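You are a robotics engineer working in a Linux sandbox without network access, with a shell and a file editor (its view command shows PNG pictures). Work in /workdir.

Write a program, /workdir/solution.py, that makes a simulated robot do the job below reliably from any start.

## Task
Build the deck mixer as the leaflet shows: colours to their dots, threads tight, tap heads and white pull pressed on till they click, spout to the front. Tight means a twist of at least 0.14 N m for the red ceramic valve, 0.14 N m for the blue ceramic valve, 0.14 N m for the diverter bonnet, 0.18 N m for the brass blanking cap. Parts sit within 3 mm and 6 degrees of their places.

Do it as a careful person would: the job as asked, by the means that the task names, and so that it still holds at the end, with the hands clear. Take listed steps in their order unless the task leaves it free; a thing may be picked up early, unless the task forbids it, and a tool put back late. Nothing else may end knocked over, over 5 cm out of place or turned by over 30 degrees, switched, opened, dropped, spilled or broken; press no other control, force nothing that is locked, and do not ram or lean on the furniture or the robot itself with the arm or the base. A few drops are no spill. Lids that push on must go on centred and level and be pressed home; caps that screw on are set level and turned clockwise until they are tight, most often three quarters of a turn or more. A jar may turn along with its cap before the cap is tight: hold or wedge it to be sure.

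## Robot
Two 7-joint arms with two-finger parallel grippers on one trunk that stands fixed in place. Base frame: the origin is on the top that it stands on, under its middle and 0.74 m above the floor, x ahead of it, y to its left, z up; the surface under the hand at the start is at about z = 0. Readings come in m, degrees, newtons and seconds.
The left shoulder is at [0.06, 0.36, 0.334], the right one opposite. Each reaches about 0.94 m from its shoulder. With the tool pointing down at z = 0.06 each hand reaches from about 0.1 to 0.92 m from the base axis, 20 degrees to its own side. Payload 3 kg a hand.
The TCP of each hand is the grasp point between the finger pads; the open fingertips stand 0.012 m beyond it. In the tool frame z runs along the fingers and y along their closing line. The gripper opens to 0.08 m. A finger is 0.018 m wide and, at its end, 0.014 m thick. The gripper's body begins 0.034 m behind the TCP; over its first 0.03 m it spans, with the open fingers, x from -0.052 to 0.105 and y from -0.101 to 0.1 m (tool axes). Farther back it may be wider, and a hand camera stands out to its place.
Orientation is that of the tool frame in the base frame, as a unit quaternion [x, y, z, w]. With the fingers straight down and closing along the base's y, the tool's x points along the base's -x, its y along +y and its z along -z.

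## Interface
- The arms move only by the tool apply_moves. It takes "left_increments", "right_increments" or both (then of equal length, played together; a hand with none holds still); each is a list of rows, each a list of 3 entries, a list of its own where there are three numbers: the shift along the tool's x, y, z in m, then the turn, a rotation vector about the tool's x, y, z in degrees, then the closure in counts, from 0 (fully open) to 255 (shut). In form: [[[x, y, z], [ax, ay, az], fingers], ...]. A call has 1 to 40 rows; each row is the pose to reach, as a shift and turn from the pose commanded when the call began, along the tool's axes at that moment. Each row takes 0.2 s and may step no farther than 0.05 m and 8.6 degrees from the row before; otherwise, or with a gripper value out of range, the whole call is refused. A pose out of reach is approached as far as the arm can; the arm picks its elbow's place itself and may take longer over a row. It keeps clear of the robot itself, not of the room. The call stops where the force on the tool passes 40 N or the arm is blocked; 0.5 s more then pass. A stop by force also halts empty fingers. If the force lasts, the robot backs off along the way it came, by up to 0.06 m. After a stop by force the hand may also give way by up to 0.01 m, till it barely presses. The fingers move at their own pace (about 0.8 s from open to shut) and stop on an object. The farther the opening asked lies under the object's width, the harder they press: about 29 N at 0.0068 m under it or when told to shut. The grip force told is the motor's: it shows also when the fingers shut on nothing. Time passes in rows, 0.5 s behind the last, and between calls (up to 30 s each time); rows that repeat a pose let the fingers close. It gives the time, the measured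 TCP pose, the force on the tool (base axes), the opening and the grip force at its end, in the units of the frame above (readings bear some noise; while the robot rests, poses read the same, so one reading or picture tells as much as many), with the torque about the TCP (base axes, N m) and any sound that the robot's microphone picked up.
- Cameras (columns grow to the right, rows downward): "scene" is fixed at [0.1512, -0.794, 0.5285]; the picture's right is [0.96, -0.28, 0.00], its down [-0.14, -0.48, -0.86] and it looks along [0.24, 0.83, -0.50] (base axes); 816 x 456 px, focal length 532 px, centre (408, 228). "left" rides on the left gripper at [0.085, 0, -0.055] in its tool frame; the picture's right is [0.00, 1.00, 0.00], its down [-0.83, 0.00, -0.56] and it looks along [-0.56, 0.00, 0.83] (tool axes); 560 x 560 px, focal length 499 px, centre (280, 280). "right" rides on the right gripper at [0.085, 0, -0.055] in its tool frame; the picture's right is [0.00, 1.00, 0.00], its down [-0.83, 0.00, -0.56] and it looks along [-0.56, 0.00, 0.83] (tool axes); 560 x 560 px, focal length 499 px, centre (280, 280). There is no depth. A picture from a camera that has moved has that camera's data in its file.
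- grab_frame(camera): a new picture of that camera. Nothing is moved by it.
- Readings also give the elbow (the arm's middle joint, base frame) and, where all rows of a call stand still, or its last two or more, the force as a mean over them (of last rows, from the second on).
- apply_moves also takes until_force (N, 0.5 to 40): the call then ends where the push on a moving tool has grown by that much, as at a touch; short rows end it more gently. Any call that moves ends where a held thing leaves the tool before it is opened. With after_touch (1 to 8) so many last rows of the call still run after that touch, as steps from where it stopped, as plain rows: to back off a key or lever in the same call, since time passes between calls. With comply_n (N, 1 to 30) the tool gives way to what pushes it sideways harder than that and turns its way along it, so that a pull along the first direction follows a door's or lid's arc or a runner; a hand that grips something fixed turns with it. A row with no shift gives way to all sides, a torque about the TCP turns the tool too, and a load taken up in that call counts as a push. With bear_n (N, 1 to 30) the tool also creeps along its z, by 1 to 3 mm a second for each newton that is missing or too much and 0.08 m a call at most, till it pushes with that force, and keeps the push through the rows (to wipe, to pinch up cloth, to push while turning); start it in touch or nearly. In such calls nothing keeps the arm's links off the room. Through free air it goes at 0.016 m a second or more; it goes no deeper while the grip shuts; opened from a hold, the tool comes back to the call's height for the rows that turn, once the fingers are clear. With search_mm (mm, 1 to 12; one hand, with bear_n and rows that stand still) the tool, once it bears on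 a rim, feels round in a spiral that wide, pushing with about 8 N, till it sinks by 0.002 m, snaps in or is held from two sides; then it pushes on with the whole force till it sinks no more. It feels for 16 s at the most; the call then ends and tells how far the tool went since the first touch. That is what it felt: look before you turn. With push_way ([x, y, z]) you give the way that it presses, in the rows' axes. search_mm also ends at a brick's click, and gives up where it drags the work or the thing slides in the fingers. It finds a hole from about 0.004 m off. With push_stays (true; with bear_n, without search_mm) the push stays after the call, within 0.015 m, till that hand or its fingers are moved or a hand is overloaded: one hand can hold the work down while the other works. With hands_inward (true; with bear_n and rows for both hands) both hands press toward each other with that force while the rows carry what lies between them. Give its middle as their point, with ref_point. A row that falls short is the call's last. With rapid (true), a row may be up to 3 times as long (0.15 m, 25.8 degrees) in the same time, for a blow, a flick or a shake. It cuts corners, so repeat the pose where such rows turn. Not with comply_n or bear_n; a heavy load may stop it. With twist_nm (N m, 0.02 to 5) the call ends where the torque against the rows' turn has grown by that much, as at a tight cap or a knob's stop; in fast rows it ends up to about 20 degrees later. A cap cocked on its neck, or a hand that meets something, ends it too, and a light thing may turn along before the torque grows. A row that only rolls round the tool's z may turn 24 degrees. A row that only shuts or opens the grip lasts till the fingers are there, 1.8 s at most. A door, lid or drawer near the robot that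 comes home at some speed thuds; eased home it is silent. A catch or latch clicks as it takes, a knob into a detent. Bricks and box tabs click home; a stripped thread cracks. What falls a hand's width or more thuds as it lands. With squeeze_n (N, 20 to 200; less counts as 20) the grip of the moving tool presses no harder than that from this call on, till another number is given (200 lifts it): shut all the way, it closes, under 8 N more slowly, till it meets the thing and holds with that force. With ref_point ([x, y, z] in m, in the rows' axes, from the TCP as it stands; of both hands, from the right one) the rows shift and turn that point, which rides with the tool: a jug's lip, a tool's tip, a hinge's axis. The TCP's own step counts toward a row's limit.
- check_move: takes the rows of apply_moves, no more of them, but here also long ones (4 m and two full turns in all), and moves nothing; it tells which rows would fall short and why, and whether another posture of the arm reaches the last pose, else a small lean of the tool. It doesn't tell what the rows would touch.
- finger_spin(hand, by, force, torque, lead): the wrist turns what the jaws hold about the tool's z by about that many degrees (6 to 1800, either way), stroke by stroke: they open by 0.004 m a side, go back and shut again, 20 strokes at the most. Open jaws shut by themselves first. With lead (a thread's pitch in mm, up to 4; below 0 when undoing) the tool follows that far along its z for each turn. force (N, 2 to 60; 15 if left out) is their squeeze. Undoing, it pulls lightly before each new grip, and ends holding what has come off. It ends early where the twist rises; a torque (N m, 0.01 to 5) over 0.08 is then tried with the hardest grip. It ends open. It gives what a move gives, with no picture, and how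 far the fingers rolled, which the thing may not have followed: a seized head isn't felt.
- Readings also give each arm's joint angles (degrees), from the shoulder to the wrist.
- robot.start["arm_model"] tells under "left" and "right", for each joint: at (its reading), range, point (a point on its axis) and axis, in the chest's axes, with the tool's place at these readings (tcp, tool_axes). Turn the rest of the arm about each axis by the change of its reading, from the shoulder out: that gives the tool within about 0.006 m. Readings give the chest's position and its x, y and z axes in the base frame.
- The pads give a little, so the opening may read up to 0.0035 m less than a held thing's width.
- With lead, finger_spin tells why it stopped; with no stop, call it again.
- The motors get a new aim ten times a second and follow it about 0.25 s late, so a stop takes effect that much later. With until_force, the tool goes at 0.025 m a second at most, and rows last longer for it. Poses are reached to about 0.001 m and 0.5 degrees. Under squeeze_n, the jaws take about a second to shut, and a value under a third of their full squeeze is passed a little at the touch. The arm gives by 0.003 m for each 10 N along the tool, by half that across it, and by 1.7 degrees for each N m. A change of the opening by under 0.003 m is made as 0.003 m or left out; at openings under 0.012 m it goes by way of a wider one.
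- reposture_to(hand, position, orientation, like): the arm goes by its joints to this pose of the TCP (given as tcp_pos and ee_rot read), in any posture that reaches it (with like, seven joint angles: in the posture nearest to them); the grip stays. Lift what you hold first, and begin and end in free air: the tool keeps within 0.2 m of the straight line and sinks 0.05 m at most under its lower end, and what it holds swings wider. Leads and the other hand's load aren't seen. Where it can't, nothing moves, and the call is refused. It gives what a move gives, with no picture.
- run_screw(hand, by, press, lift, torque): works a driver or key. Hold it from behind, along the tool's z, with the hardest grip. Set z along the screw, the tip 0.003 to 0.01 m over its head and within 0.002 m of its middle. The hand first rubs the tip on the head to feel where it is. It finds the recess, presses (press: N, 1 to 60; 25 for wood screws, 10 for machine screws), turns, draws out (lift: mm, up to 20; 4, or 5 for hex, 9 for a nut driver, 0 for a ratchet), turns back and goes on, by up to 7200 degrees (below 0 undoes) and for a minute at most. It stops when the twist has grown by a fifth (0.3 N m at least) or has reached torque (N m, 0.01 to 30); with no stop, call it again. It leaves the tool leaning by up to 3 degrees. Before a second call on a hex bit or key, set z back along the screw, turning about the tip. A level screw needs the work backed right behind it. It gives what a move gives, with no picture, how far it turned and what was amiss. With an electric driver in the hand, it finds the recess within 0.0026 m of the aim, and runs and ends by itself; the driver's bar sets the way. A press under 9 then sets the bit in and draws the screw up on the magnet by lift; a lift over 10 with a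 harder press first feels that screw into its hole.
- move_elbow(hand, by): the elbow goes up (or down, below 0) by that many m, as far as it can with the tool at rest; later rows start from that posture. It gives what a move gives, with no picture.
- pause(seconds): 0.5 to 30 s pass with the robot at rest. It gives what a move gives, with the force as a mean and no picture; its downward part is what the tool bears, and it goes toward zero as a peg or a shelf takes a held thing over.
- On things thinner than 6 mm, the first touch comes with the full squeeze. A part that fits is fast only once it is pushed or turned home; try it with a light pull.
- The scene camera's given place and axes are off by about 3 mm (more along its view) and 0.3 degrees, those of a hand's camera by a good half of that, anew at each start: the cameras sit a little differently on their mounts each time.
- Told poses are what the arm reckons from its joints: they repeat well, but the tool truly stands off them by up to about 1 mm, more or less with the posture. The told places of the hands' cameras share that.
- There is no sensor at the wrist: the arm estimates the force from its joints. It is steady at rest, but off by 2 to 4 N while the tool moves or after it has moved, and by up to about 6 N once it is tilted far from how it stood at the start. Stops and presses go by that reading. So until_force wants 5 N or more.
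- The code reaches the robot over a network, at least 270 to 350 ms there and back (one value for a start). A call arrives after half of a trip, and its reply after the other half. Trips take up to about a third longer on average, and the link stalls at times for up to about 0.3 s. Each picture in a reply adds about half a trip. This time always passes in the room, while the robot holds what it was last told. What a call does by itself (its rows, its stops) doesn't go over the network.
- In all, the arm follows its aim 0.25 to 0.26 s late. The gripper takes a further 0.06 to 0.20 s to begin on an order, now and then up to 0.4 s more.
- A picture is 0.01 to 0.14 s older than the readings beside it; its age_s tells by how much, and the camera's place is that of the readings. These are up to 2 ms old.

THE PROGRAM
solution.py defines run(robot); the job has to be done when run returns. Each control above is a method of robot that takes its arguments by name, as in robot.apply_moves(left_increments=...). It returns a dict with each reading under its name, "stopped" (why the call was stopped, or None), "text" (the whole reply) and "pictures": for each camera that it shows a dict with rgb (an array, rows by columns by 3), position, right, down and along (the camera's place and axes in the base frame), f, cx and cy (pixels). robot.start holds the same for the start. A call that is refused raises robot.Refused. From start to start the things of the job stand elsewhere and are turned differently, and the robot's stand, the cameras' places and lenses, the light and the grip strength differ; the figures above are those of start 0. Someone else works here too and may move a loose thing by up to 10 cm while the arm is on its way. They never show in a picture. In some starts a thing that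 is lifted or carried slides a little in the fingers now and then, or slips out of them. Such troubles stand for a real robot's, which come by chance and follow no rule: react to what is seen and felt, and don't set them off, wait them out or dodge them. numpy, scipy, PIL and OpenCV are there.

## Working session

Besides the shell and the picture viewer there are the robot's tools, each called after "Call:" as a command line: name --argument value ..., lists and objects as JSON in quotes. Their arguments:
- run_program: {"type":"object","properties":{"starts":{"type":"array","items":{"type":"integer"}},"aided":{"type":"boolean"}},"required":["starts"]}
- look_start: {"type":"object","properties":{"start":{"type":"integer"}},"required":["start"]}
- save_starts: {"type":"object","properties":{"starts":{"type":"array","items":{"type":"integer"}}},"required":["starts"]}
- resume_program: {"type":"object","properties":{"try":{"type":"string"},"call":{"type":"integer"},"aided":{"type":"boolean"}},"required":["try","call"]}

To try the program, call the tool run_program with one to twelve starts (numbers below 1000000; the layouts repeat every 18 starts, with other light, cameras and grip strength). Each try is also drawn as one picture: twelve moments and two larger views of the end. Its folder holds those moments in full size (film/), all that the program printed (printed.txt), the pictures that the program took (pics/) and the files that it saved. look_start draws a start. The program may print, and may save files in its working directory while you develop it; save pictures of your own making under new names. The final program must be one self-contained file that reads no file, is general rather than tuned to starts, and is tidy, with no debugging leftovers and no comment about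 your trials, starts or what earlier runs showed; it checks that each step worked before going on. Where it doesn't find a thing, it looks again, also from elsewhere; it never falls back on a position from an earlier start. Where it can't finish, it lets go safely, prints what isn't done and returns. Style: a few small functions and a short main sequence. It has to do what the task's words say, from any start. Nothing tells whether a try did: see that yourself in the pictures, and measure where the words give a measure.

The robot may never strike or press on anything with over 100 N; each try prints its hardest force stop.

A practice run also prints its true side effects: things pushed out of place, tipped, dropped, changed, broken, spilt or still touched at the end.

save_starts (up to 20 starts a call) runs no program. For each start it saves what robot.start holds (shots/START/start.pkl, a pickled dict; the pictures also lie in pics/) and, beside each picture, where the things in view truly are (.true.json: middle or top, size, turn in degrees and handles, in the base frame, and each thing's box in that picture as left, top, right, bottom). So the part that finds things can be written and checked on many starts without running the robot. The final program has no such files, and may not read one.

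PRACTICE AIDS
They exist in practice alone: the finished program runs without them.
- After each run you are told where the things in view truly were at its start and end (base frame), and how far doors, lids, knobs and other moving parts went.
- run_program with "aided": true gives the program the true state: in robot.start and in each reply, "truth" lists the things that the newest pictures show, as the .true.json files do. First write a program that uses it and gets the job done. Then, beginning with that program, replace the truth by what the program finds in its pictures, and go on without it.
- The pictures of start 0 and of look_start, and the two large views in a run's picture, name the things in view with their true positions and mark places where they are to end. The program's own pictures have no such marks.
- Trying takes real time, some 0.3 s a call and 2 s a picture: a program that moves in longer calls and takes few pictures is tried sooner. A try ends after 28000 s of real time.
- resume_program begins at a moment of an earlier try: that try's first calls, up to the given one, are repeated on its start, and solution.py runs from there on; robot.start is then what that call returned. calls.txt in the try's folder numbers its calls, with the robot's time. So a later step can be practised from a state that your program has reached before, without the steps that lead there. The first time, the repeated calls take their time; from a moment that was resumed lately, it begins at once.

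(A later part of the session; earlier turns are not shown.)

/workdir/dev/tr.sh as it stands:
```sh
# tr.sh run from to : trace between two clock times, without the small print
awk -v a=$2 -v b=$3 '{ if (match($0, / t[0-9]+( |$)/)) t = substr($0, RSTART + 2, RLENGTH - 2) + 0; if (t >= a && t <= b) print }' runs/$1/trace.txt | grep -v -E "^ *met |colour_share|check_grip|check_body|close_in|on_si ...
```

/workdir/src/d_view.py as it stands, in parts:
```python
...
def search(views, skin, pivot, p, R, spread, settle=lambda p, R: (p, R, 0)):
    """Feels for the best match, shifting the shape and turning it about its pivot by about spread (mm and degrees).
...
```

```bash
cd /workdir; grep -n -E "TROUBLE|heard|REFUSED|put_down " runs/028*/trace.txt | grep -v -E "!! (fetch|place|drive_home)" | sed -E 's/runs.028_start//; s/trace.txt//; s/  +/ /g' | cut -c1-220
```

```text
126/:234: put_down left {'left': 1.0, 'right': 169.1356} t438
126/:235: REFUSED reposture_to was refused: it found no way there; nothing moved [ 7.9 9.2 -6.6 162. 25.9 56.1 4. ] [ -24. 10. 11. 144. 45. 45. -141.] [0.2512 0.3067 0.0621] [0.48453659187958065, 0.39223063085385096, 0.1
126/:304: !! screw TROUBLE stopped in row 6 (left hand): the held thing left the tool; the commanded pose is now the measured one
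126/:835: t1713 r apply {'bear_n': 24} [292.2 60.5 116.1] yaw -0.1 F [-4.1 -9.2 23.8] Tz 0.21 w 0.0 g 22.6 heard: snap
126/:907: t1800 l apply {'bear_n': 18} [ 306.5 -139.6 116.5] yaw -0.0 F [-0.5 2.7 15.6] Tz 0.28 w 0.0 g 24.7 heard: snap
126/:979: t1856 l apply {'bear_n': 12} [337.4 -0.6 101.2] yaw -0.1 F [-3.8 -1. 11.4] Tz -0.17 w 0.0 g 25.5 heard: snap
127/:34: !! take TROUBLE the black seat seal is not where it was
127/:286: put_down right {'left': 1.0, 'right': 221.8766} t568
127/:309: put_down left {'left': 1.0, 'right': 221.8766} t639
127/:322: !! take TROUBLE stopped in row 5 (left hand): the held thing left the tool; the commanded pose is now the measured one
127/:383: put_down right {'left': 1.0, 'right': 216.8503} t832
127/:406: put_down left {'left': 1.0, 'right': 216.8503} t899
127/:796: REFUSED reposture_to was refused: it found no way there; nothing moved [ 43.4 -25.1 -1.3 140.1 -0.5 64.9 -121.8] [ 85. 12. 2. 146. -1. 22. -122.] [ 0.3657 -0.0841 0.3611] [0.0834624988883993, 0.0916899538806699
127/:797: REFUSED reposture_to was refused: it found no way there; nothing moved [ 73.1 -9.9 2.5 143.4 -0.3 46.6 -122.4] [ 85. 5. 2. 147. -0. 28. -123.] [0.1732 0.0753 0.2475] [0.08346410149017736, 0.0916803296545785, 0.
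127/:798: REFUSED reposture_to was refused: it found no way there; nothing moved [ 59. -2.8 -7.6 141.4 -11.3 44.3 -128. ] [ 85. 12. 2. 146. -1. 22. -122.] [ 0.3598 -0.0086 0.2102] [0.0834624988883993, 0.09168995388066996
127/:799: REFUSED reposture_to was refused: it found no way there; nothing moved [ 59.8 2.9 -4.8 136.1 -7.4 26.9 -111.1] [ 85. 12. 2. 146. -1. 22. -122.] [0.3772 0.088 0.2308] [0.0834624988883993, 0.09168995388066996, 0.
127/:800: REFUSED reposture_to was refused: it found no way there; nothing moved [ 73.4 8.1 -2.5 137.7 -7.7 38.8 -92.7] [ 85. 12. 2. 146. -1. 22. -122.] [0.2266 0.0924 0.1516] [0.0834624988883993, 0.09168995388066996, 0.
127/:801: REFUSED reposture_to was refused: it found no way there; nothing moved [ 71.5 8.2 5.1 138.9 4.5 26.2 -109.3] [ 85. 12. 2. 146. -1. 22. -122.] [0.177 0.1435 0.163 ] [0.0834624988883993, 0.09168995388066996, 0.09
127/:802: REFUSED reposture_to was refused: it found no way there; nothing moved [ 71.5 8.2 5.1 138.9 4.5 26.2 -109.3] [ 85. 12. 2. 146. -1. 22. -122.] [0.177 0.1435 0.163 ] [0.0834624988883993, 0.09168995388066996, 0.09
127/:803: REFUSED reposture_to was refused: it found no way there; nothing moved [ 73.4 10. 8.1 142.8 -0.2 23.9 -114.3] [ 85. 12. 2. 146. -1. 22. -122.] [0.1279 0.1209 0.1264] [0.0834624988883993, 0.09168995388066996, 0.
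127/:821: put_down right {'left': 1.0, 'right': 22.7047} t1769
127/:974: t1967 r apply {'bear_n': 24} [307.9 18.2 116.7] yaw -0.0 F [-4.7 -6.9 24.3] Tz 0.27 w 0.0 g 20.6 heard: snap
127/:1046: t2054 l apply {'bear_n': 24} [ 307.3 -181.2 116.4] yaw 0.0 F [-4.6 11.2 24.2] Tz 0.1 w 0.0 g 14.7 heard: snap
127/:1119: t2111 l apply {'bear_n': 18} [350.1 -46.3 100.9] yaw 0.2 F [-2.7 6.9 19.2] Tz 0.01 w 0.0 g 21.3 heard: snap
128/:143: put_down right {'left': 1.0, 'right': 22.0165} t215
128/:258: put_down right {'left': 1.0, 'right': 259.0533} t501
128/:281: put_down left {'left': 1.0, 'right': 259.0533} t579
128/:686: !! take TROUBLE stopped in row 5 (left hand): the held thing left the tool; the commanded pose is now the measured one
128/:690: put_down left {'left': 1, 'right': 1} t1440
128/:734: !! take TROUBLE the chrome shroud is not where it was
128/:829: !! take TROUBLE stopped in row 5 (right hand): the held thing left the tool; the commanded pose is now the measured one
128/:966: t1973 r apply {'bear_n': 24} [299.2 15.2 116.4] yaw 0.0 F [-8.7 -4.3 23.7] Tz 0.02 w 0.0 g 27.4 heard: snap
128/:1001: put_down left {'left': 1.0, 'right': 244.0748} t2011
128/:1059: t2109 l apply {'bear_n': 24} [ 299.1 -185.6 116.2] yaw -0.2 F [-5.4 5.9 24.2] Tz 0.0 w 0.0 g 19.8 heard: snap
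128/:1131: t2166 l apply {'bear_n': 12} [341. -49.1 100.9] yaw -0.2 F [-0.3 0.5 12.2] Tz -0.08 w 0.0 g 11.2 heard: snap
129/:94: put_down right {'left': 1.0, 'right': 300} t178
129/:167: put_down right {'left': 1.0, 'right': 53.7916} t293
129/:284: put_down right {'left': 1.0, 'right': 300} t588
129/:307: put_down left {'left': 1.0, 'right': 300} t657
129/:724: put_down left {'left': 1.0, 'right': 63.4465} t1565
129/:794: put_down right {'left': 1.0, 'right': 300} t1672
129/:899: t1826 l apply {'bear_n': 18} [311.2 -96.1 116.5] yaw -0.1 F [-5.1 2.6 16.9] Tz -0.05 w 0.0 g 0.3 heard: snap
129/:936: put_down right {'left': 1.0, 'right': 300} t1869
129/:993: t1971 l apply {'bear_n': 24} [ 298.1 -296. 116.6] yaw 0.5 F [-4.7 7.4 23.4] Tz 0.1 w 0.0004 g 2.5 heard: snap
129/:1066: t2030 l apply {'bear_n': 18} [ 349.5 -163.3 101.1] yaw -0.0 F [-2.2 3.4 17.6] Tz -0.16 w 0.0 g 33.7 heard: snap
```

```bash
cd /workdir; sed -n 28,36p runs/028_start127/trace.txt | cut -c1-220; echo; sed -n 312,345p runs/028_start127/trace.txt | grep -v "  met " | cut -c1-220; echo; sed -n 672,740p runs/028_start128/trace.txt | grep -v "  met " | sed -E 's/  +/ /g'| cut -c1-220; echo;  sed -n 818,840p runs/028_start128/trace.txt | grep -v "  met " | sed -E 's/  +/ /g'| cut -c1-220
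```

```text
          met 0.03
        seen_closely -> None cpu 0.1
            pic 17 t108 [('black seat seal', [382.0, 106.0, 11.0], [0.006, 0.016], -179.0, 0), ('chrome mixer body', [323.0, -82.0, 34.0], [0.006, 0.061], -90.0, 0)]
            pic 18 t113 [('red tap head', [335.0, 203.0, 19.0], [0.006, 0.032], -90.0, 0), ('chrome mixer body', [323.0, -82.0, 34.0], [0.006, 0.061], -90.0, 0)]
          met 0.03
        seen_closely -> None cpu 0.2
      !! take TROUBLE the black seat seal is not where it was
    !! fetch TROUBLE the black seat seal is not where it was
  !! place TROUBLE the black seat seal is not where it was

      take <blue ceramic valve foot [376.6 106.    6. ] mid [376.6 106.   28.5] tilt 0.0 hd 0> {'left': 1.0, 'right': 221.8766} t673
        reach -> <c1 left p [376.6 106.   41. ] yaw -75 lean 0> [ 38.   5.   1. 155.   1.  20. -37.] cpu 0.7
            pic 63 t684 [('blue ceramic valve', [382.0, 103.0, 29.0], [0.006, 0.051], -120.0, 0), ('chrome mixer body', [323.0, -81.0, 34.0], [0.006, 0.061], -90.0, 0)]
        seen_closely -> <blue ceramic valve foot [382.1 102.4   6. ] mid [382.1 102.4  28.5] tilt 0.0 hd 0> cpu 0.2
              t689 l apply {'until_force': 10} [381.4 102.9  40.7] yaw -75.0 F [-0.2  0.6  0.6] Tz 0.17 w 0.0421 g 0.0  
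        close_in -> 0.0009 cpu 0.0
            t691 l apply {'squeeze_n': 30} [381.4 102.9  40.8] yaw -75.0 F [-0.1  1.   0.5] Tz 0.18 w 0.0172 g 27.1  
            t692 l apply {} [381.8 102.3 101.8] yaw -74.9 F [-1.3 -0.3 -0.4] Tz 0.03 w 0.0 g 18.8 stopped in row 5 (left hand): the held thing left the tool; the commanded pose is now the measured one 
      !! take TROUBLE stopped in row 5 (left hand): the held thing left the tool; the commanded pose is now the measured one
    !! fetch TROUBLE stopped in row 5 (left hand): the held thing left the tool; the commanded pose is now the measured one
  !! place TROUBLE stopped in row 5 (left hand): the held thing left the tool; the commanded pose is now the measured one
  free_hands t692
  take_stock blue ceramic valve@(0, -100) t698
    reach -> <c2 left p [ 306.8 -181.2   91.2] yaw -15 lean 0> [ 63.  22.   3. 118.  -2.  40.  52.] cpu 0.2
    inspect left blue ceramic valve@(0, -100) 51 t706
          pic 64 t706 [('black seat seal', [308.0, -182.0, 41.0], [0.036, 0.046], 23.0, 0), ('chrome mixer body', [323.0, -81.0, 34.0], [0.006, 0.061], -90.0, 0)]
      on_site 1 views blue ceramic valve@(0, -100) t706
        relocate_body -> True body [306.9724 -81.4158   0.016 ] yaw 0.51 met 0.81 cpu 0.1
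        colour_share -> 0.2 met 0.08 cpu 0.1
        colour_share -> 0.2611 met 0.16 cpu 0.0
        colour_share -> 0.4279 met 0.17 cpu 0.0
        colour_share -> 0.1991 met 0.10 cpu 0.0
          pic 65 t709 [('black seat seal', [308.0, -182.0, 41.0], [0.036, 0.046], 23.0, 0), ('chrome mixer body', [323.0, -81.0, 34.0], [0.006, 0.061], -90.0, 0)]
          pic 66 t713 [('black seat seal', [308.0, -182.0, 41.0], [0.036, 0.046], 23.0, 0), ('chrome mixer body', [323.0, -81.0, 34.0], [0.006, 0.061], -90.0, 0)]
      on_site 3 views blue ceramic valve@(0, -100) t716
        relocate_body -> True body [307.1069 -81.1256  -0.0057] yaw 0.45 met 0.76 cpu 0.2
        colour_share -> 0.15 met 0.05 cpu 0.2
        colour_share -> 0.3157 met 0.16 cpu 0.0
        colour_share -> 0.2105 met 0.11 cpu 0.0
        colour_share -> 0.2138 met 0.11 cpu 0.0
    survey t716
       mat [352.0142 -81.5089   0.    ] yaw 0.51

carry_out 8 chrome shroud@(0, 100) t1421
 place chrome shroud@(0, 100) t1421
 fetch chrome shroud@(0, 100) t1421
 fitting_costs -> {'left': 1.0, 'right': 26.8479} cpu 0.3
 take <chrome shroud foot [346.6 105.4 6. ] mid [346.6 105.4 24.5] tilt 0.0 hd 0> {'left': 1.0, 'right': 26.8479} t1421
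 reach -> <c1 left p [346.6 105.4 39. ] yaw -0 lean 0> [ 44. 3. -2. 159. -0. 18. 42.] cpu 0.5
 pic 77 t1429 [('chrome shroud', [347.0, 103.0, 25.0], [0.006, 0.043], -62.0, 0), ('chrome mixer body', [315.0, -86.0, 34.0], [0.006, 0.061], -90.0, 0)]
 seen_closely -> <chrome shroud foot [346.2 104.1 6. ] mid [346.2 104.1 24.5] tilt 0.0 hd 0> cpu 0.2
 t1434 l apply {'until_force': 10} [345.5 103.7 39.1] yaw -0.0 F [-0.1 0.7 -0.7] Tz -0.08 w 0.0602 g 0.0 
 close_in -> 0.0008 cpu 0.0
 t1436 l apply {'squeeze_n': 30} [346.6 104.3 38.9] yaw -0.0 F [-0.8 0.9 -1.2] Tz -0.02 w 0.0457 g 27.9 
 t1438 l apply {} [345.3 104.3 98.9] yaw -0.0 F [-1.1 1. -2.8] Tz -0.18 w 0.0341 g 0.1 stopped in row 5 (left hand): the held thing left the tool; the commanded pose is now the measured one 
 !! take TROUBLE stopped in row 5 (left hand): the held thing left the tool; the commanded pose is now the measured one
 !! fetch TROUBLE stopped in row 5 (left hand): the held thing left the tool; the commanded pose is now the measured one
 !! place TROUBLE stopped in row 5 (left hand): the held thing left the tool; the commanded pose is now the measured one
 free_hands t1438
 put_down left {'left': 1, 'right': 1} t1440
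 reach -> <c8 left p [410.2 30.1 44. ] yaw 30 lean 0> [ 46. 13. -3. 141. 2. 25. 72.] cpu 9.4
 t1460 l apply {'until_force': 6} [410.8 30.1 36.1] yaw 29.9 F [-0.2 0.1 0.1] Tz -0.09 w 0.0 g 6.7 
 take_stock chrome shroud@(0, 100) t1467
 reach -> <c0 left p [298.4 15.6 74.7] yaw -0 lean 0> [ 50. 1. 5. 153. -0. 26. 55.] cpu 0.1
 inspect left chrome shroud@(0, 100) 36 t1473
 pic 78 t1473 [('red ceramic valve', [298.0, 14.0, 69.0], [0.046, 0.091], -154.0, 0), ('chrome mixer body', [315.0, -86.0, 34.0], [0.006, 0.061], -90.0, 0)]
 on_site 1 views chrome shroud@(0, 100) t1473
 relocate_body -> True body [298.0493 -84.4513 0.1749] yaw -0.28 met 0.68 cpu 0.1
 colour_share -> 0.1579 met 0.24 cpu 0.1
 colour_share -> 0.1506 met 0.22 cpu 0.0
 colour_share -> 0.1345 met 0.24 cpu 0.0
 colour_share -> 0.1264 met 0.18 cpu 0.0
 pic 79 t1475 [('red ceramic valve', [298.0, 14.0, 69.0], [0.046, 0.091], -154.0, 0), ('chrome mixer body', [315.0, -86.0, 34.0], [0.006, 0.061], -90.0, 0)]
 pic 80 t1480 [('red ceramic valve', [298.0, 14.0, 69.0], [0.046, 0.091], -154.0, 0), ('chrome mixer body', [315.0, -86.0, 34.0], [0.006, 0.061], -90.0, 0)]
 on_site 3 views chrome shroud@(0, 100) t1482
 relocate_body -> True body [297.8489 -84.2517 0.568 ] yaw -0.14 met 0.65 cpu 0.3
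 colour_share -> 0.1728 met 0.22 cpu 0.2
 colour_share -> 0.1495 met 0.22 cpu 0.0
 colour_share -> 0.1583 met 0.20 cpu 0.0
 colour_share -> 0.1769 met 0.13 cpu 0.0
 survey t1482
 mat [342.6098 -89.7804 0. ] yaw 0.84
 body [298.3218 -84.0014 0. ] yaw -0.01
 leaflet [520.3128 -97.8006 0. ] yaw 0.09
 <chrome shroud foot [345.3 104.8 6. ] mid [345.3 104.8 24.5] tilt 0.0 hd 0>
 <chrome shroud foot [ 412. -523. 0.] mid [ 412. -523. 18.5] tilt 0.0 hd 0>
 <blue tap head foot [ 257.7 -414.4 6. ] mid [ 257.7 -414.4 19.5] tilt 0.0 hd 0>
 <red tap head foot [322.5 193.8 6. ] mid [322.5 193.8 19.5] tilt 0.0 hd 0>
 <swivel spout foot [ 443.5 -395.8 6.6] mid [ 441.5 -395.9 42.6] tilt 3.3 hd 2>
 <white diverter pull foot [407.5 215. 6. ] mid [407.5 215. 15. ] tilt 0.0 hd 0>
 cameras [array([ 2.4849, -1.828 , -2.3877]), array([-1.0863, 0.1226, 0.7427])]
 place chrome shroud@(0, 100) t1546
 fetch chrome shroud@(0, 100) t1546
 fitting_costs -> {'left': 8.4117, 'right': 1.0} cpu 0.5
 take <chrome shroud foot [345.3 104.8 6. ] mid [345.3 104.8 24.5] tilt 0.0 hd 0> {'left': 8.4117, 'right': 1.0} t1546
 reach -> <c1 right p [345.3 104.8 39. ] yaw 30 lean 0> [ 54. 22. 4. 128. -4. 30. 31.] cpu 0.5
 pic 97 t1571 [('chrome shroud', [274.0, 101.0, 25.0], [0.006, 0.043], -62.0, 0), ('chrome mixer body', [315.0, -86.0, 34.0], [0.006, 0.061], -90.0, 0)]
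 seen_closely -> None cpu 0.1
 pic 98 t1573 [('red ceramic valve', [298.0, 14.0, 69.0], [0.046, 0.091], -154.0, 0), ('chrome mixer body', [315.0, -86.0, 34.0], [0.006, 0.061], -90.0, 0)]
 pic 99 t1577 [('red tap head', [323.0, 192.0, 19.0], [0.006, 0.032], -89.0, 0), ('chrome mixer body', [315.0, -86.0, 34.0], [0.006, 0.061], -90.0, 0)]
 seen_closely -> None cpu 0.3
 !! take TROUBLE the chrome shroud is not where it was
 !! fetch TROUBLE the chrome shroud is not where it was
 !! place TROUBLE the chrome shroud is not where it was
 free_hands t1580
 take_stock chrome shroud@(0, 100) t1586
 reach -> <c0 right p [298.3 16. 74. ] yaw -0 lean 0> [ 56. 4. 2. 148. -0. 28. 58.] cpu 0.1
 inspect right chrome shroud@(0, 100) 36 t1591

 fitting_costs -> {'left': 1.0, 'right': 254.9566} cpu 1.2
 take <chrome shroud foot [ 413.4 -522.8 0. ] mid [ 413.4 -522.8 18.5] tilt 0.0 hd 0> {'left': 1.0, 'right': 254.9566} t1729
 reach -> <c255 right p [ 413.4 -522.8 33. ] yaw -45 lean 0> [-30. 5. 5. 158. -1. 17. 21.] cpu 1.4
 pic 124 t1743 [('chrome shroud', [413.0, -522.0, 19.0], [0.0, 0.037], -168.0, 0), ('chrome mixer body', [315.0, -86.0, 34.0], [0.006, 0.061], -90.0, 0)]
 seen_closely -> <chrome shroud foot [ 413.5 -522.5 0. ] mid [ 413.5 -522.5 18.5] tilt 0.0 hd 0> cpu 0.2
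 t1747 r apply {'until_force': 10} [ 413.4 -522.6 33.1] yaw -45.0 F [0.2 1.8 0.2] Tz 0.01 w 0.0596 g 0.1 
 close_in -> 0.0001 cpu 0.0
 t1750 r apply {'squeeze_n': 30} [ 413.3 -522.6 33.1] yaw -45.0 F [0.2 1.9 0.4] Tz 0.03 w 0.0456 g 28.9 
 t1751 r apply {} [ 413.3 -522.3 93.5] yaw -45.0 F [-0.5 -0.2 0.2] Tz -0.08 w 0.0298 g 0.1 stopped in row 5 (right hand): the held thing left the tool; the commanded pose is now the measured one 
 !! take TROUBLE stopped in row 5 (right hand): the held thing left the tool; the commanded pose is now the measured one
 !! fetch TROUBLE stopped in row 5 (right hand): the held thing left the tool; the commanded pose is now the measured one
 !! place TROUBLE stopped in row 5 (right hand): the held thing left the tool; the commanded pose is now the measured one
 free_hands t1751
 take_stock chrome shroud@(0, -100) t1756
 reach -> <c2 left p [ 296.8 -185.9 74.7] yaw -15 lean 0> [ 66. 24. 1. 118. 0. 39. 51.] cpu 0.8
 inspect left chrome shroud@(0, -100) 36 t1773
 pic 125 t1773 [('blue ceramic valve', [298.0, -186.0, 69.0], [0.046, 0.091], -17.0, 0), ('chrome mixer body', [315.0, -86.0, 34.0], [0.006, 0.061], -90.0, 0)]
 on_site 1 views chrome shroud@(0, -100) t1773
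 relocate_body -> True body [297.8483 -84.2331 0.9462] yaw -0.07 met 0.76 cpu 0.1
 colour_share -> 0.1737 met 0.23 cpu 0.1
 colour_share -> 0.2195 met 0.19 cpu 0.0
```

```bash
cd /workdir; cat > dev/margins.py <<'EOF'
import sys, re, collections, numpy as np
S = collections.defaultdict(list)
for run in sys.argv[1:]:
    mets, shares, tag = [], [], run[-3:]
    for l in open(run + '/trace.txt'):
        s = l.strip()
        if s.startswith('carry_out') and '->' not in s: kind = ' '.join(s.split('@')[0].split()[2:])
        if s.startswith('met '): mets.append(float(s[4:]))
        if s.startswith('colour_share'): shares.append((float(s.split()[2]), float(s.split()[4])))
        for f in ('seen_closely', 'in_fingers'):
            if s.startswith(f):
                S[f, kind].append((max(mets or [0]), tag, 'None' in s)); mets = []
        if s.startswith('relocate_body'): S['body', kind].append((float(re.search(r'met (\S+)', s)[1]), tag, 'False' in s))
        if s.startswith('on_site ') and '->' not in s: shares = []
        if s.startswith('on_site ->'): S['on_site', kind].append((max(a + b for a, b in shares), tag, False)); shares = []
        elif shares and not s.startswith('colour_share'): S['on_site', kind].append((max(a + b for a, b in shares), tag, True)); shares = []
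for key in sorted(S, key=lambda k: k[0]):
    yes = sorted(x[:2] for x in S[key] if not x[2]); no = sorted((x[:2] for x in S[key] if x[2]), reverse=True)
    print('%-13s %-21s n=%3d med %.2f low %s' % (*key, len(yes), np.median([x[0] for x in yes] or [0]), ' '.join('%.2f(%s)' % x for x in yes[:3])), '| no:' * bool(no), ' '.join('%.2f(%s)' % x for x in no[:4]))
EOF
python3 dev/margins.py runs/028*/ 2>&1 | sed 's/(..\/)//g' | cut -c1-150; sh dev/tr.sh 028_start129 2040 2200 230
```

```text
body          black seat seal       n= 18 med 0.81 low 0.70 0.71 0.72  
body          red ceramic valve     n= 16 med 0.77 low 0.62 0.68 0.69  
body          blue ceramic valve    n= 20 med 0.77 low 0.45 0.47 0.65  
body          diverter piston       n=  8 med 0.76 low 0.65 0.65 0.75  
body          green check valve     n=  8 med 0.74 low 0.65 0.66 0.73  
body          diverter bonnet       n= 16 med 0.67 low 0.57 0.58 0.59  
body          brass blanking cap    n= 16 med 0.67 low 0.58 0.59 0.63  
body          chrome shroud         n= 22 med 0.67 low 0.60 0.60 0.62  
body          red tap head          n= 16 med 0.69 low 0.61 0.62 0.62  
body          blue tap head         n= 16 med 0.73 low 0.61 0.64 0.64  
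body          white diverter pull   n= 16 med 0.64 low 0.59 0.59 0.60  
body          swivel spout          n=  8 med 0.70 low 0.65 0.66 0.69  
in_fingers    black seat seal       n= 17 med 0.71 low 0.70 0.70 0.70  
in_fingers    red ceramic valve     n= 10 med 0.78 low 0.68 0.68 0.71  
in_fingers    blue ceramic valve    n= 17 med 0.77 low 0.59 0.66 0.70  
in_fingers    diverter piston       n=  8 med 0.66 low 0.61 0.61 0.64  
in_fingers    green check valve     n=  8 med 0.80 low 0.73 0.76 0.77  
in_fingers    diverter bonnet       n=  8 med 0.48 low 0.45 0.47 0.47  
in_fingers    brass blanking cap    n=  8 med 0.53 low 0.50 0.50 0.51  
in_fingers    chrome shroud         n= 19 med 0.72 low 0.61 0.64 0.66  
in_fingers    red tap head          n=  8 med 0.64 low 0.62 0.64 0.64  
in_fingers    blue tap head         n= 10 med 0.63 low 0.51 0.59 0.62  
in_fingers    white diverter pull   n=  8 med 0.72 low 0.57 0.67 0.71  
on_site       black seat seal       n=  8 med 1.67 low 1.57 1.61 1.62 | no: 0.90 0.83
on_site       red ceramic valve     n=  8 med 1.57 low 1.46 1.52 1.56  
on_site       blue ceramic valve    n=  9 med 1.60 low 1.50 1.52 1.52 | no: 0.60 0.48
on_site       diverter piston       n=  4 med 1.51 low 1.47 1.49 1.53  
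on_site       green check valve     n=  4 med 1.50 low 1.34 1.50 1.50  
on_site       diverter bonnet       n=  8 med 1.48 low 1.41 1.44 1.45  
on_site       brass blanking cap    n=  8 med 1.43 low 1.40 1.42 1.42  
on_site       chrome shroud         n=  8 med 1.55 low 1.48 1.51 1.53 | no: 0.41 0.41 0.40 0.39
on_site       red tap head          n=  8 med 1.47 low 1.41 1.43 1.43  
on_site       blue tap head         n=  8 med 1.54 low 1.41 1.44 1.53  
on_site       white diverter pull   n=  8 med 1.76 low 1.67 1.71 1.73  
on_site       swivel spout          n=  4 med 1.62 low 1.56 1.59 1.64  
seen_closely  black seat seal       n=  9 med 0.72 low 0.66 0.68 0.69 | no: 0.03 0.03
seen_closely  red ceramic valve     n=  6 med 0.73 low 0.64 0.69 0.72  
seen_closely  blue ceramic valve    n= 14 med 0.69 low 0.51 0.62 0.65  
seen_closely  diverter piston       n=  4 med 0.70 low 0.63 0.70 0.71  
seen_closely  green check valve     n=  4 med 0.76 low 0.62 0.74 0.77  
seen_closely  diverter bonnet       n=  4 med 0.53 low 0.40 0.52 0.53  
seen_closely  brass blanking cap    n=  4 med 0.61 low 0.60 0.61 0.61  
seen_closely  chrome shroud         n= 13 med 0.69 low 0.58 0.61 0.62 | no: 0.06 0.05
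seen_closely  red tap head          n=  4 med 0.70 low 0.63 0.68 0.72  
seen_closely  blue tap head         n=  6 med 0.68 low 0.61 0.64 0.67  
seen_closely  white diverter pull   n=  4 med 0.76 low 0.70 0.74 0.78  
seen_closely  swivel spout          n=  4 med 0.58 low 0.57 0.58 0.59  
 pic 123 t2050 [('swivel spout', [391.0, -500.0, 68.0], [0.0, 0.137], -90.0, 3), ('B', [321.0, -197.0, 34.0], [0.006, 0.061], -94.0, 0)]
 pic 124 t2053 [('swivel spout', [391.0, -500.0, 68.0], [0.0, 0.137], -90.0, 3), ('B', [321.0, -197.0, 34.0], [0.006, 0.061], -94.0, 0)]
 pic 125 t2057 [('swivel spout', [391.0, -500.0, 68.0], [0.0, 0.137], -90.0, 3), ('B', [321.0, -197.0, 34.0], [0.006, 0.061], -94.0, 0)]
 seen_closely -> <swivel spout foot [ 442.4 -499.9 6.6] mid [ 440.4 -499.9 42.6] tilt 3.3 hd 1>
 t2063 r {'until_force': 10} [ 431.8 -499.9 97.8] yaw 1.0 F [-1.6 0.3 0.5] Tz 0.19 w 0.04 g 0.2 
 t2066 r {'squeeze_n': 30} [ 431.9 -500.1 98. ] yaw 1.0 F [-1.9 0.5 0.7] Tz 0.16 w 0.0209 g 25.5 
 pic 126 t2068 [('swivel spout', [389.0, -501.0, 126.0], [0.058, 0.194], -89.0, 3), ('B', [321.0, -197.0, 34.0], [0.006, 0.061], -94.0, 0)]
 take -> right
 fetch -> right
 insert right swivel spout@(0, 0) t2068
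 reach -> <c0 right p [ 299.2 -195. 132.5] yaw -4 lean 0> [-19. -63. 66. 169. 61. 67. -4.]
 pic 127 t2076 [('swivel spout', [257.0, -192.0, 165.0], [0.1, 0.23], -94.0, 0), ('B', [321.0, -197.0, 34.0], [0.006, 0.061], -94.0, 0)]
 pic 128 t2076 [('swivel spout', [257.0, -192.0, 165.0], [0.1, 0.23], -94.0, 0), ('B', [321.0, -197.0, 34.0], [0.006, 0.061], -94.0, 0)]
 pic 129 t2079 [('swivel spout', [260.0, -142.0, 164.0], [0.099, 0.229], -94.0, 0), ('B', [321.0, -197.0, 34.0], [0.006, 0.061], -94.0, 0)]
 relocate_body -> True body [ 305.3914 -195.3043 1.0108] yaw -3.71 met 0.69
 t2086 r {'until_force': 12} [ 300.4 -194.9 159.3] yaw -3.4 F [-0.1 -0.5 -2.8] Tz 0.14 w 0.0209 g 26.1 
 t2091 r {'until_force': 8} [ 300.8 -195.2 128.6] yaw -3.4 F [ 0.8 0.2 -1.6] Tz 0.09 w 0.0209 g 25.7 stopped in row 20 (right hand): the force on the tool changed by as much as was asked; 
 inspect right swivel spout@(0, 0) 36 t2095
 pic 130 t2095 [('swivel spout', [256.0, -192.0, 98.0], [0.03, 0.167], -94.0, 4), ('B', [321.0, -197.0, 34.0], [0.006, 0.061], -94.0, 0)]
 pic 131 t2097 [('red tap head', [311.0, -96.0, 91.0], [0.078, 0.104], -104.0, 0), ('B', [321.0, -197.0, 34.0], [0.006, 0.061], -94.0, 0)]
 relocate_body -> True body [ 305.4833 -195.3706 0.7135] yaw -3.62 met 0.69
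 on_site -> <swivel spout foot [-0.1 0.3 38.9] mid [-2.2 0.4 74.8] tilt 3.3 hd -3>
 inspect -> <swivel spout foot [-0.1 0.3 38.9] mid [-2.2 0.4 74.8] tilt 3.3 hd -3>
 drive_home swivel spout@(0, 0) t2099
carry_out -> True
stand_back t2099
 free_hands t2099
END clock 2113.1 calls 1059 pics 132 real 2750
```

```bash
cd /workdir; grep -l -i spout dev/e*.py dev/job0.py dev/old/* -r 2>/dev/null; grep -n -i -B2 -A12 "def spout\|SPOUT" dev/job0.py | head -60; grep -n -i "spout" dev/e*.py | cut -c1-200 | head -20; ls runs | sed 's/_start.*//' | uniq -c | tr '\n' ' '
```

```text
dev/e13.py
dev/e14.py
dev/e16.py
dev/e2.py
dev/e4.py
dev/e6.py
dev/job0.py
dev/old/src_025/g_work.py
dev/old/src_025/e_find.py
dev/old/src_025/b_parts.py
dev/old/src_025/f_plan.py
2-# name: (radius mm, tcp height mm, socket (x, y), rim z, )
3-SP = {'black seat seal': (11, 17.5), 'ceramic valve': (15, 35), 'diverter piston': (8, 34), 'green check valve': (7.5, 27.5), 'diverter bonnet': (18, 17),
4:      'brass blanking cap': (17, 19), 'chrome shroud': (23, 33), 'tap head': (21, 22), 'white diverter pull': (11, 15.5), 'swivel spout': (10, 0)}
5-def spec(n): return next(v for k, v in SP.items() if k in n)
6-class Job:
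7-    def __init__(s, robot):
8-        np.set_printoptions(precision=4, suppress=True, linewidth=200)
9-        if 'arm_model' not in robot.start: robot.start['arm_model'] = pickle.load(open('/workdir/shots/%d/start.pkl' % START, 'rb'))['arm_model']
10-        s.L, s.R, s.room = setup(robot); s.log = []; s.robot = robot
11-        s.T = []
12-        s.update(pickle.load(open('/workdir/dev/t%d.pkl' % START, 'rb'))); s.update(robot.start.get('truth') or [])
13-    def update(s, truth):
14-        new = [t for t in truth if 'yaw' in t and 'board' not in t['name']]
15-        for t in new:
16-            same = [o for o in s.T if o['name'] == t['name']]
--
29-                    g = np.r_[g, np.c_[x + r * np.cos(a), y + r * np.sin(a), z + 0 * a]]
30-                d[i] = s.site(0, 0) + g @ turn(UP, t['yaw'] + 90).T
31:            elif 'leaf' in t['name'] or 'spout' in t['name']: d[i] = truth_points(t)
32-            else:
33-                g = lattice(np.linspace(0, 6.28, 20), np.linspace(-.5, .5, 5)); r = t['size'][0] / 2
34-                d[i] = np.array(t['centre']) + np.c_[r * np.cos(g[:, 0]), r * np.sin(g[:, 0]), g[:, 1] * t['size'][2]]
35-        s.room.set(d)
36-    def site(s, x, y):
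37-        b = s.get('body'); return np.array(b['centre']) * [1, 1, 0] + turn(UP, b['yaw'] + 90) @ [x - 0.0175, y, 0]
38-    def get(s, n, k=0): return sorted([t for t in s.T if n in t['name']], key=lambda t: t.get('done', 0))[k]
39-    def grab(s, a, tag):
40-        rep = grab(a, s.log, tag); s.update(rep['truth']); pickle.dump(s.log, open('log.pkl', 'wb'))
41-    def say(s, a, what, rep=None):
42-        extra = '' if rep is None else ' | '.join([str(rep['stopped'])] + [l for l in rep['text'].split('\n') if not l.startswith(('left_', 'right_', 'chest', 'clock', 'left j', 'right j', 'stopped'))])
43-        print('  ', what, a.p, 'F', a.read('wrist_force'), 'Tz', a.read('ft_torque')[2], 'w', a.opening, 'g', a.read('gripper_force'), extra[:330])
--
55-        at = lambda: np.r_[t['centre'][:2], t['foot_top_z'][0] + h * MM]
56-        yaws = range(-180, 180, 15)
57:        if 'spout' in t['name']:
58-            at = lambda: np.r_[np.array(t['centre'][:2]) + [0.022, 0], 0.1255]; yaws = (0, 180)
59-        for k in range(3):
60-            s.obst(t); p = at()
61-            c, a, q, Rt, gap = s.plan(arms or (s.L, s.R), p, op, yaws)
62-            print('PICK', t['name'], a.hand, 'cost %.0f gap %.3f' % (c, gap), q.round(0), p)
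63-            s.obst(); a.go(q); a.set_opening(op); a.move(p + UP * 0.06, Rt, settle=2); s.grab(a, 'hover ' + t['name'])
64-            if np.linalg.norm(at() - p) < 0.002: break
65-        a.move(p + UP * 0.028, Rt); rep = a.move(p, Rt, speed=0.025, until_force=10)
66-        a.grip = 255; a.stay(3, squeeze_n=squeeze); s.say(a, 'grip', rep)
67-        rep = a.move(p + UP * 0.06, Rt, speed=0.06); s.say(a, 'lift', rep)
68-        t['held'] = 1; s.obst(); a.load = [((0, 0, 15), (r, r, h - 15 if h else 100), 0)]
69-        s.grab(a, 'lifted ' + t['name'])
dev/e13.py:36:    Step(SPOUT, MIDDLE, 61, 0, 37, 37, press)]
dev/e13.py:45:        if angle(held.axis, -UP) < 6 and costs[arm] < REGRASP or step.kind is SPOUT: break
dev/e14.py:36:    Step(SPOUT, MIDDLE, 61, 0, 37, 37, press)]
dev/e14.py:45:        if angle(held.axis, -UP) < 6 and costs[arm] < REGRASP or step.kind is SPOUT: break
dev/e16.py:37:        if step.kind in (PULL, SPOUT): eyes.note(arm, 'press %d' % f)
dev/e16.py:43:    Step(SPOUT, MIDDLE, 61, 0, 37, 37, press)]
dev/e16.py:55:        if angle(held.axis, -UP) < 6 and costs[arm] < REGRASP or step.kind is SPOUT: break
dev/e2.py:17:        if n in ('mixer leaflet', 'chrome mixer body', 'swivel spout') or c[1] > 0.1: continue
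dev/e2.py:25:        if n in ('mixer leaflet', 'chrome mixer body', 'swivel spout') or c[1] < 0.1: continue
dev/e4.py:25:        if 'spout' in n: z = 0.125; c = c + [0.01, 0, 0]; yaw = 45
dev/e4.py:38:        rep('right', S + ([0, 0, 0.06] if 'spout' in n else 0), tool(90 if 'spout' not in n else 135), home)
dev/e4.py:41:        b.go('right', S + ([0, -0.07, 0.0] if 'spout' in n else [0, -0.01, -0.005]), tool(90 if 'spout' not in n else 135, 0 if 'spout' in n else 45), hold=2)
dev/e6.py:4:      'brass blanking cap': (17, 19), 'chrome shroud': (23, 33), 'tap head': (21, 22), 'white diverter pull': (11, 15.5), 'swivel spout': (10, 0)}
dev/e6.py:31:            elif 'leaf' in t['name'] or 'spout' in t['name']: d[i] = truth_points(t)
dev/e6.py:57:        if 'spout' in t['name']:
      1 002       1 003       1 004       1 005       1 006       1 007       2 008       1 009       1 010       1 011       1 012       1 013       1 014       1 015       1 016       1 017       1 018       1 019       1 020       1 021       1 022       2 023       6 024      12 025       1 026       4 027       4 028 
```

```bash
cd /workdir; sed -n 25,42p dev/e16.py | cut -c1-200; for r in 108 110 113; do grep -n "PICK\|STEP\|spout" runs/025_start$r/printed.txt | tail -0; tail -22 runs/025_start$r/printed.txt | grep -E "bear_n|note|until" | sed -E 's/  +/ /g' | cut -c1-200; echo; done; ls pics | head; ls /workdir/dev/*.png /tmp/leaf* 2>/dev/null
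```

```text
        arm.rows([(arm.R.T @ (p + UP * z - arm.p) * i / n, np.array([0, 0, -d * i / n])) for i in range(1, n + 1)] * 1)
        arm.move(p + UP * z, o.R)
        if abs(t) > 0.12: break
    state('end')
    hard = (eyes.mode + (kind in (RED_VALVE, CAP))) % 2
    for k in range(7 if hard else 2):
        arm.shut(60); rep, d = roll(arm, 6 + 4 * k, 3); t = release(); state('mini %s %.1f torque %.2f' % (kind.name, d, t)); arm.move(p + UP * z, o.R)
        if 'crack' in rep['text']: break
    back_off(arm)
def press(eyes, arm, step):
    for f in (8, 14, 20, 26):
        rep = arm.stay(8, bear_n=f)
        if step.kind in (PULL, SPOUT): eyes.note(arm, 'press %d' % f)
        if 'heard' in rep['text']: break
    let_go(arm); back_off(arm)
STEPS = [Step(SEAL, HOT, 52, 52, 36, 36, None), Step(SEAL, COLD, 52, 52, 36, 36, None), Step(RED_VALVE, HOT, 52, 52, 51, 46, screw), Step(BLUE_VALVE, COLD, 52, 52, 51, 46, screw),
    Step(PISTON, DIVERTER, 54, 54, 36, 36, None), Step(CHECK, OUTLET, 54, 54, 36, 36, None), Step(BONNET, DIVERTER, 79, 0, 48, 44, screw), Step(CAP, OUTLET, 60, 0, 47.5, 43, screw),
    Step(SHROUD, HOT, 91, 0, 36, 36, None), Step(SHROUD, COLD, 91, 0, 36, 36, None), Step(RED_HEAD, HOT, 91, 0, 83, 78, press), Step(BLUE_HEAD, COLD, 91, 0, 83, 78, press), Step(PULL, DIVERTER, 79, 0,
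 1192 l apply {'until_force': 10} [ 0.4234 -0.3416 0.0965] yaw -0.7 F [ 1.8 -1.5 0.7] Tz 0.17 w 0.0396 g 0.1 
 note pre [('swivel spout', [0.247, -0.034, 0.13], [0.063, 0.196], -91.0, 1), ('chrome mixer body', [0.311, -0.036, 0.034], [0.006, 0.061], -91.0, 0)]
 1213 l apply {'until_force': 8} [ 0.2901 -0.0348 0.1283] yaw -2.1 F [0.7 0.9 1.8] Tz 0.4 w 0.0209 g 28.3 
 1216 l apply {'bear_n': 8} [ 0.29 -0.035 0.1283] yaw -2.1 F [-0.5 2. 5.8] Tz 0.41 w 0.0209 g 27.8 
 note press 8 [('swivel spout', [0.249, -0.035, 0.101], [0.036, 0.166], -90.0, 1), ('chrome mixer body', [0.311, -0.036, 0.034], [0.006, 0.061], -91.0, 0)]
 1219 l apply {'bear_n': 14} [ 0.2898 -0.0356 0.1282] yaw -2.1 F [-2.8 3.6 11.3] Tz 0.27 w 0.0209 g 28.2 
 note press 14 [('swivel spout', [0.249, -0.035, 0.101], [0.036, 0.166], -90.0, 0), ('chrome mixer body', [0.311, -0.036, 0.034], [0.006, 0.061], -91.0, 0)]
 1222 l apply {'bear_n': 20} [ 0.2896 -0.0358 0.1281] yaw -2.1 F [-3.8 2.2 16.3] Tz 0.49 w 0.0209 g 27.6 
 note press 20 [('swivel spout', [0.248, -0.035, 0.101], [0.036, 0.165], -90.0, 0), ('chrome mixer body', [0.311, -0.036, 0.033], [0.006, 0.061], -91.0, 0)]
 1224 l apply {'bear_n': 26} [ 0.2902 -0.0361 0.1262] yaw -1.9 F [-4.7 4.5 24.3] Tz 0.25 w 0.0209 g 28.2 
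 note press 26 [('swivel spout', [0.249, -0.035, 0.101], [0.036, 0.165], -91.0, 0), ('chrome mixer body', [0.311, -0.036, 0.033], [0.006, 0.061], -91.0, 0)]

 1268 r apply {'until_force': 10} [ 0.4324 -0.3968 0.0971] yaw 0.6 F [1.9 0.7 1.6] Tz 0.22 w 0.0399 g 0.1 
 note pre [('swivel spout', [0.247, -0.094, 0.129], [0.064, 0.194], -89.0, 0), ('chrome mixer body', [0.311, -0.093, 0.034], [0.006, 0.061], -89.0, 0)]
 1288 r apply {'until_force': 8} [ 0.2881 -0.0931 0.1271] yaw 1.3 F [ 0.4 -0.3 -0.6] Tz 0.28 w 0.0211 g 33.5 
 1291 r apply {'bear_n': 8} [ 0.2884 -0.0928 0.1271] yaw 1.3 F [-0.5 -1.4 4.3] Tz 0.3 w 0.0211 g 32.8 
 note press 8 [('swivel spout', [0.248, -0.094, 0.1], [0.035, 0.165], -89.0, 0), ('chrome mixer body', [0.311, -0.093, 0.034], [0.006, 0.061], -89.0, 0)]
 1294 r apply {'bear_n': 14} [ 0.2885 -0.0929 0.1271] yaw 1.3 F [-0.2 -0.7 9.9] Tz 0.19 w 0.0211 g 33.0 
 note press 14 [('swivel spout', [0.248, -0.094, 0.1], [0.035, 0.165], -89.0, 0), ('chrome mixer body', [0.311, -0.093, 0.034], [0.006, 0.061], -89.0, 0)]
 1297 r apply {'bear_n': 20} [ 0.2888 -0.0927 0.1271] yaw 1.3 F [-0.1 -2. 18.5] Tz 0.19 w 0.0211 g 33.1 
 note press 20 [('swivel spout', [0.249, -0.094, 0.101], [0.036, 0.165], -89.0, 0), ('chrome mixer body', [0.311, -0.093, 0.033], [0.006, 0.061], -89.0, 0)]
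 1300 r apply {'bear_n': 26} [ 0.2891 -0.0926 0.1271] yaw 1.3 F [-2. -4.3 24.1] Tz 0.22 w 0.0211 g 33.0 
 note press 26 [('swivel spout', [0.249, -0.094, 0.101], [0.036, 0.165], -89.0, 0), ('chrome mixer body', [0.311, -0.093, 0.033], [0.006, 0.061], -89.0, 0)]

 1304 r apply {'until_force': 10} [ 0.429 -0.2999 0.0968] yaw -0.0 F [ 0.4 -1. 3.4] Tz 0.12 w 0.0395 g 0.1 
 note pre [('swivel spout', [0.25, 0.004, 0.131], [0.066, 0.196], -90.0, 0), ('chrome mixer body', [0.313, 0.004, 0.034], [0.006, 0.061], -90.0, 0)]
 1325 r apply {'until_force': 8} [0.2896 0.0044 0.1268] yaw -0.0 F [ 1.2 -2. 3.4] Tz 0.17 w 0.0209 g 30.9 
 1328 r apply {'bear_n': 8} [0.2897 0.0045 0.1268] yaw -0.0 F [-1. -2.1 6.6] Tz 0.06 w 0.0209 g 31.1 
 note press 8 [('swivel spout', [0.25, 0.004, 0.1], [0.035, 0.166], -90.0, 0), ('chrome mixer body', [0.313, 0.004, 0.034], [0.006, 0.061], -90.0, 0)]
 1330 r apply {'bear_n': 14} [0.2899 0.0047 0.1268] yaw 0.1 F [-1.9 -3.5 11.7] Tz 0.09 w 0.0209 g 31.0 
 note press 14 [('swivel spout', [0.25, 0.004, 0.1], [0.036, 0.165], -90.0, 0), ('chrome mixer body', [0.313, 0.004, 0.034], [0.006, 0.061], -90.0, 0)]
 1334 r apply {'bear_n': 20} [0.2901 0.0049 0.1268] yaw 0.1 F [-0.7 -4.1 17.1] Tz 0.19 w 0.0209 g 31.2 
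 note press 20 [('swivel spout', [0.25, 0.005, 0.1], [0.036, 0.165], -90.0, 0), ('chrome mixer body', [0.313, 0.004, 0.033], [0.006, 0.061], -90.0, 0)]
 1337 r apply {'bear_n': 26} [0.2904 0.005 0.1265] yaw 0.1 F [-1.8 -5.9 22.4] Tz 0.18 w 0.0209 g 30.6 
 note press 26 [('swivel spout', [0.25, 0.005, 0.101], [0.036, 0.165], -90.0, 0), ('chrome mixer body', [0.313, 0.004, 0.033], [0.006, 0.061], -90.0, 0)]
```

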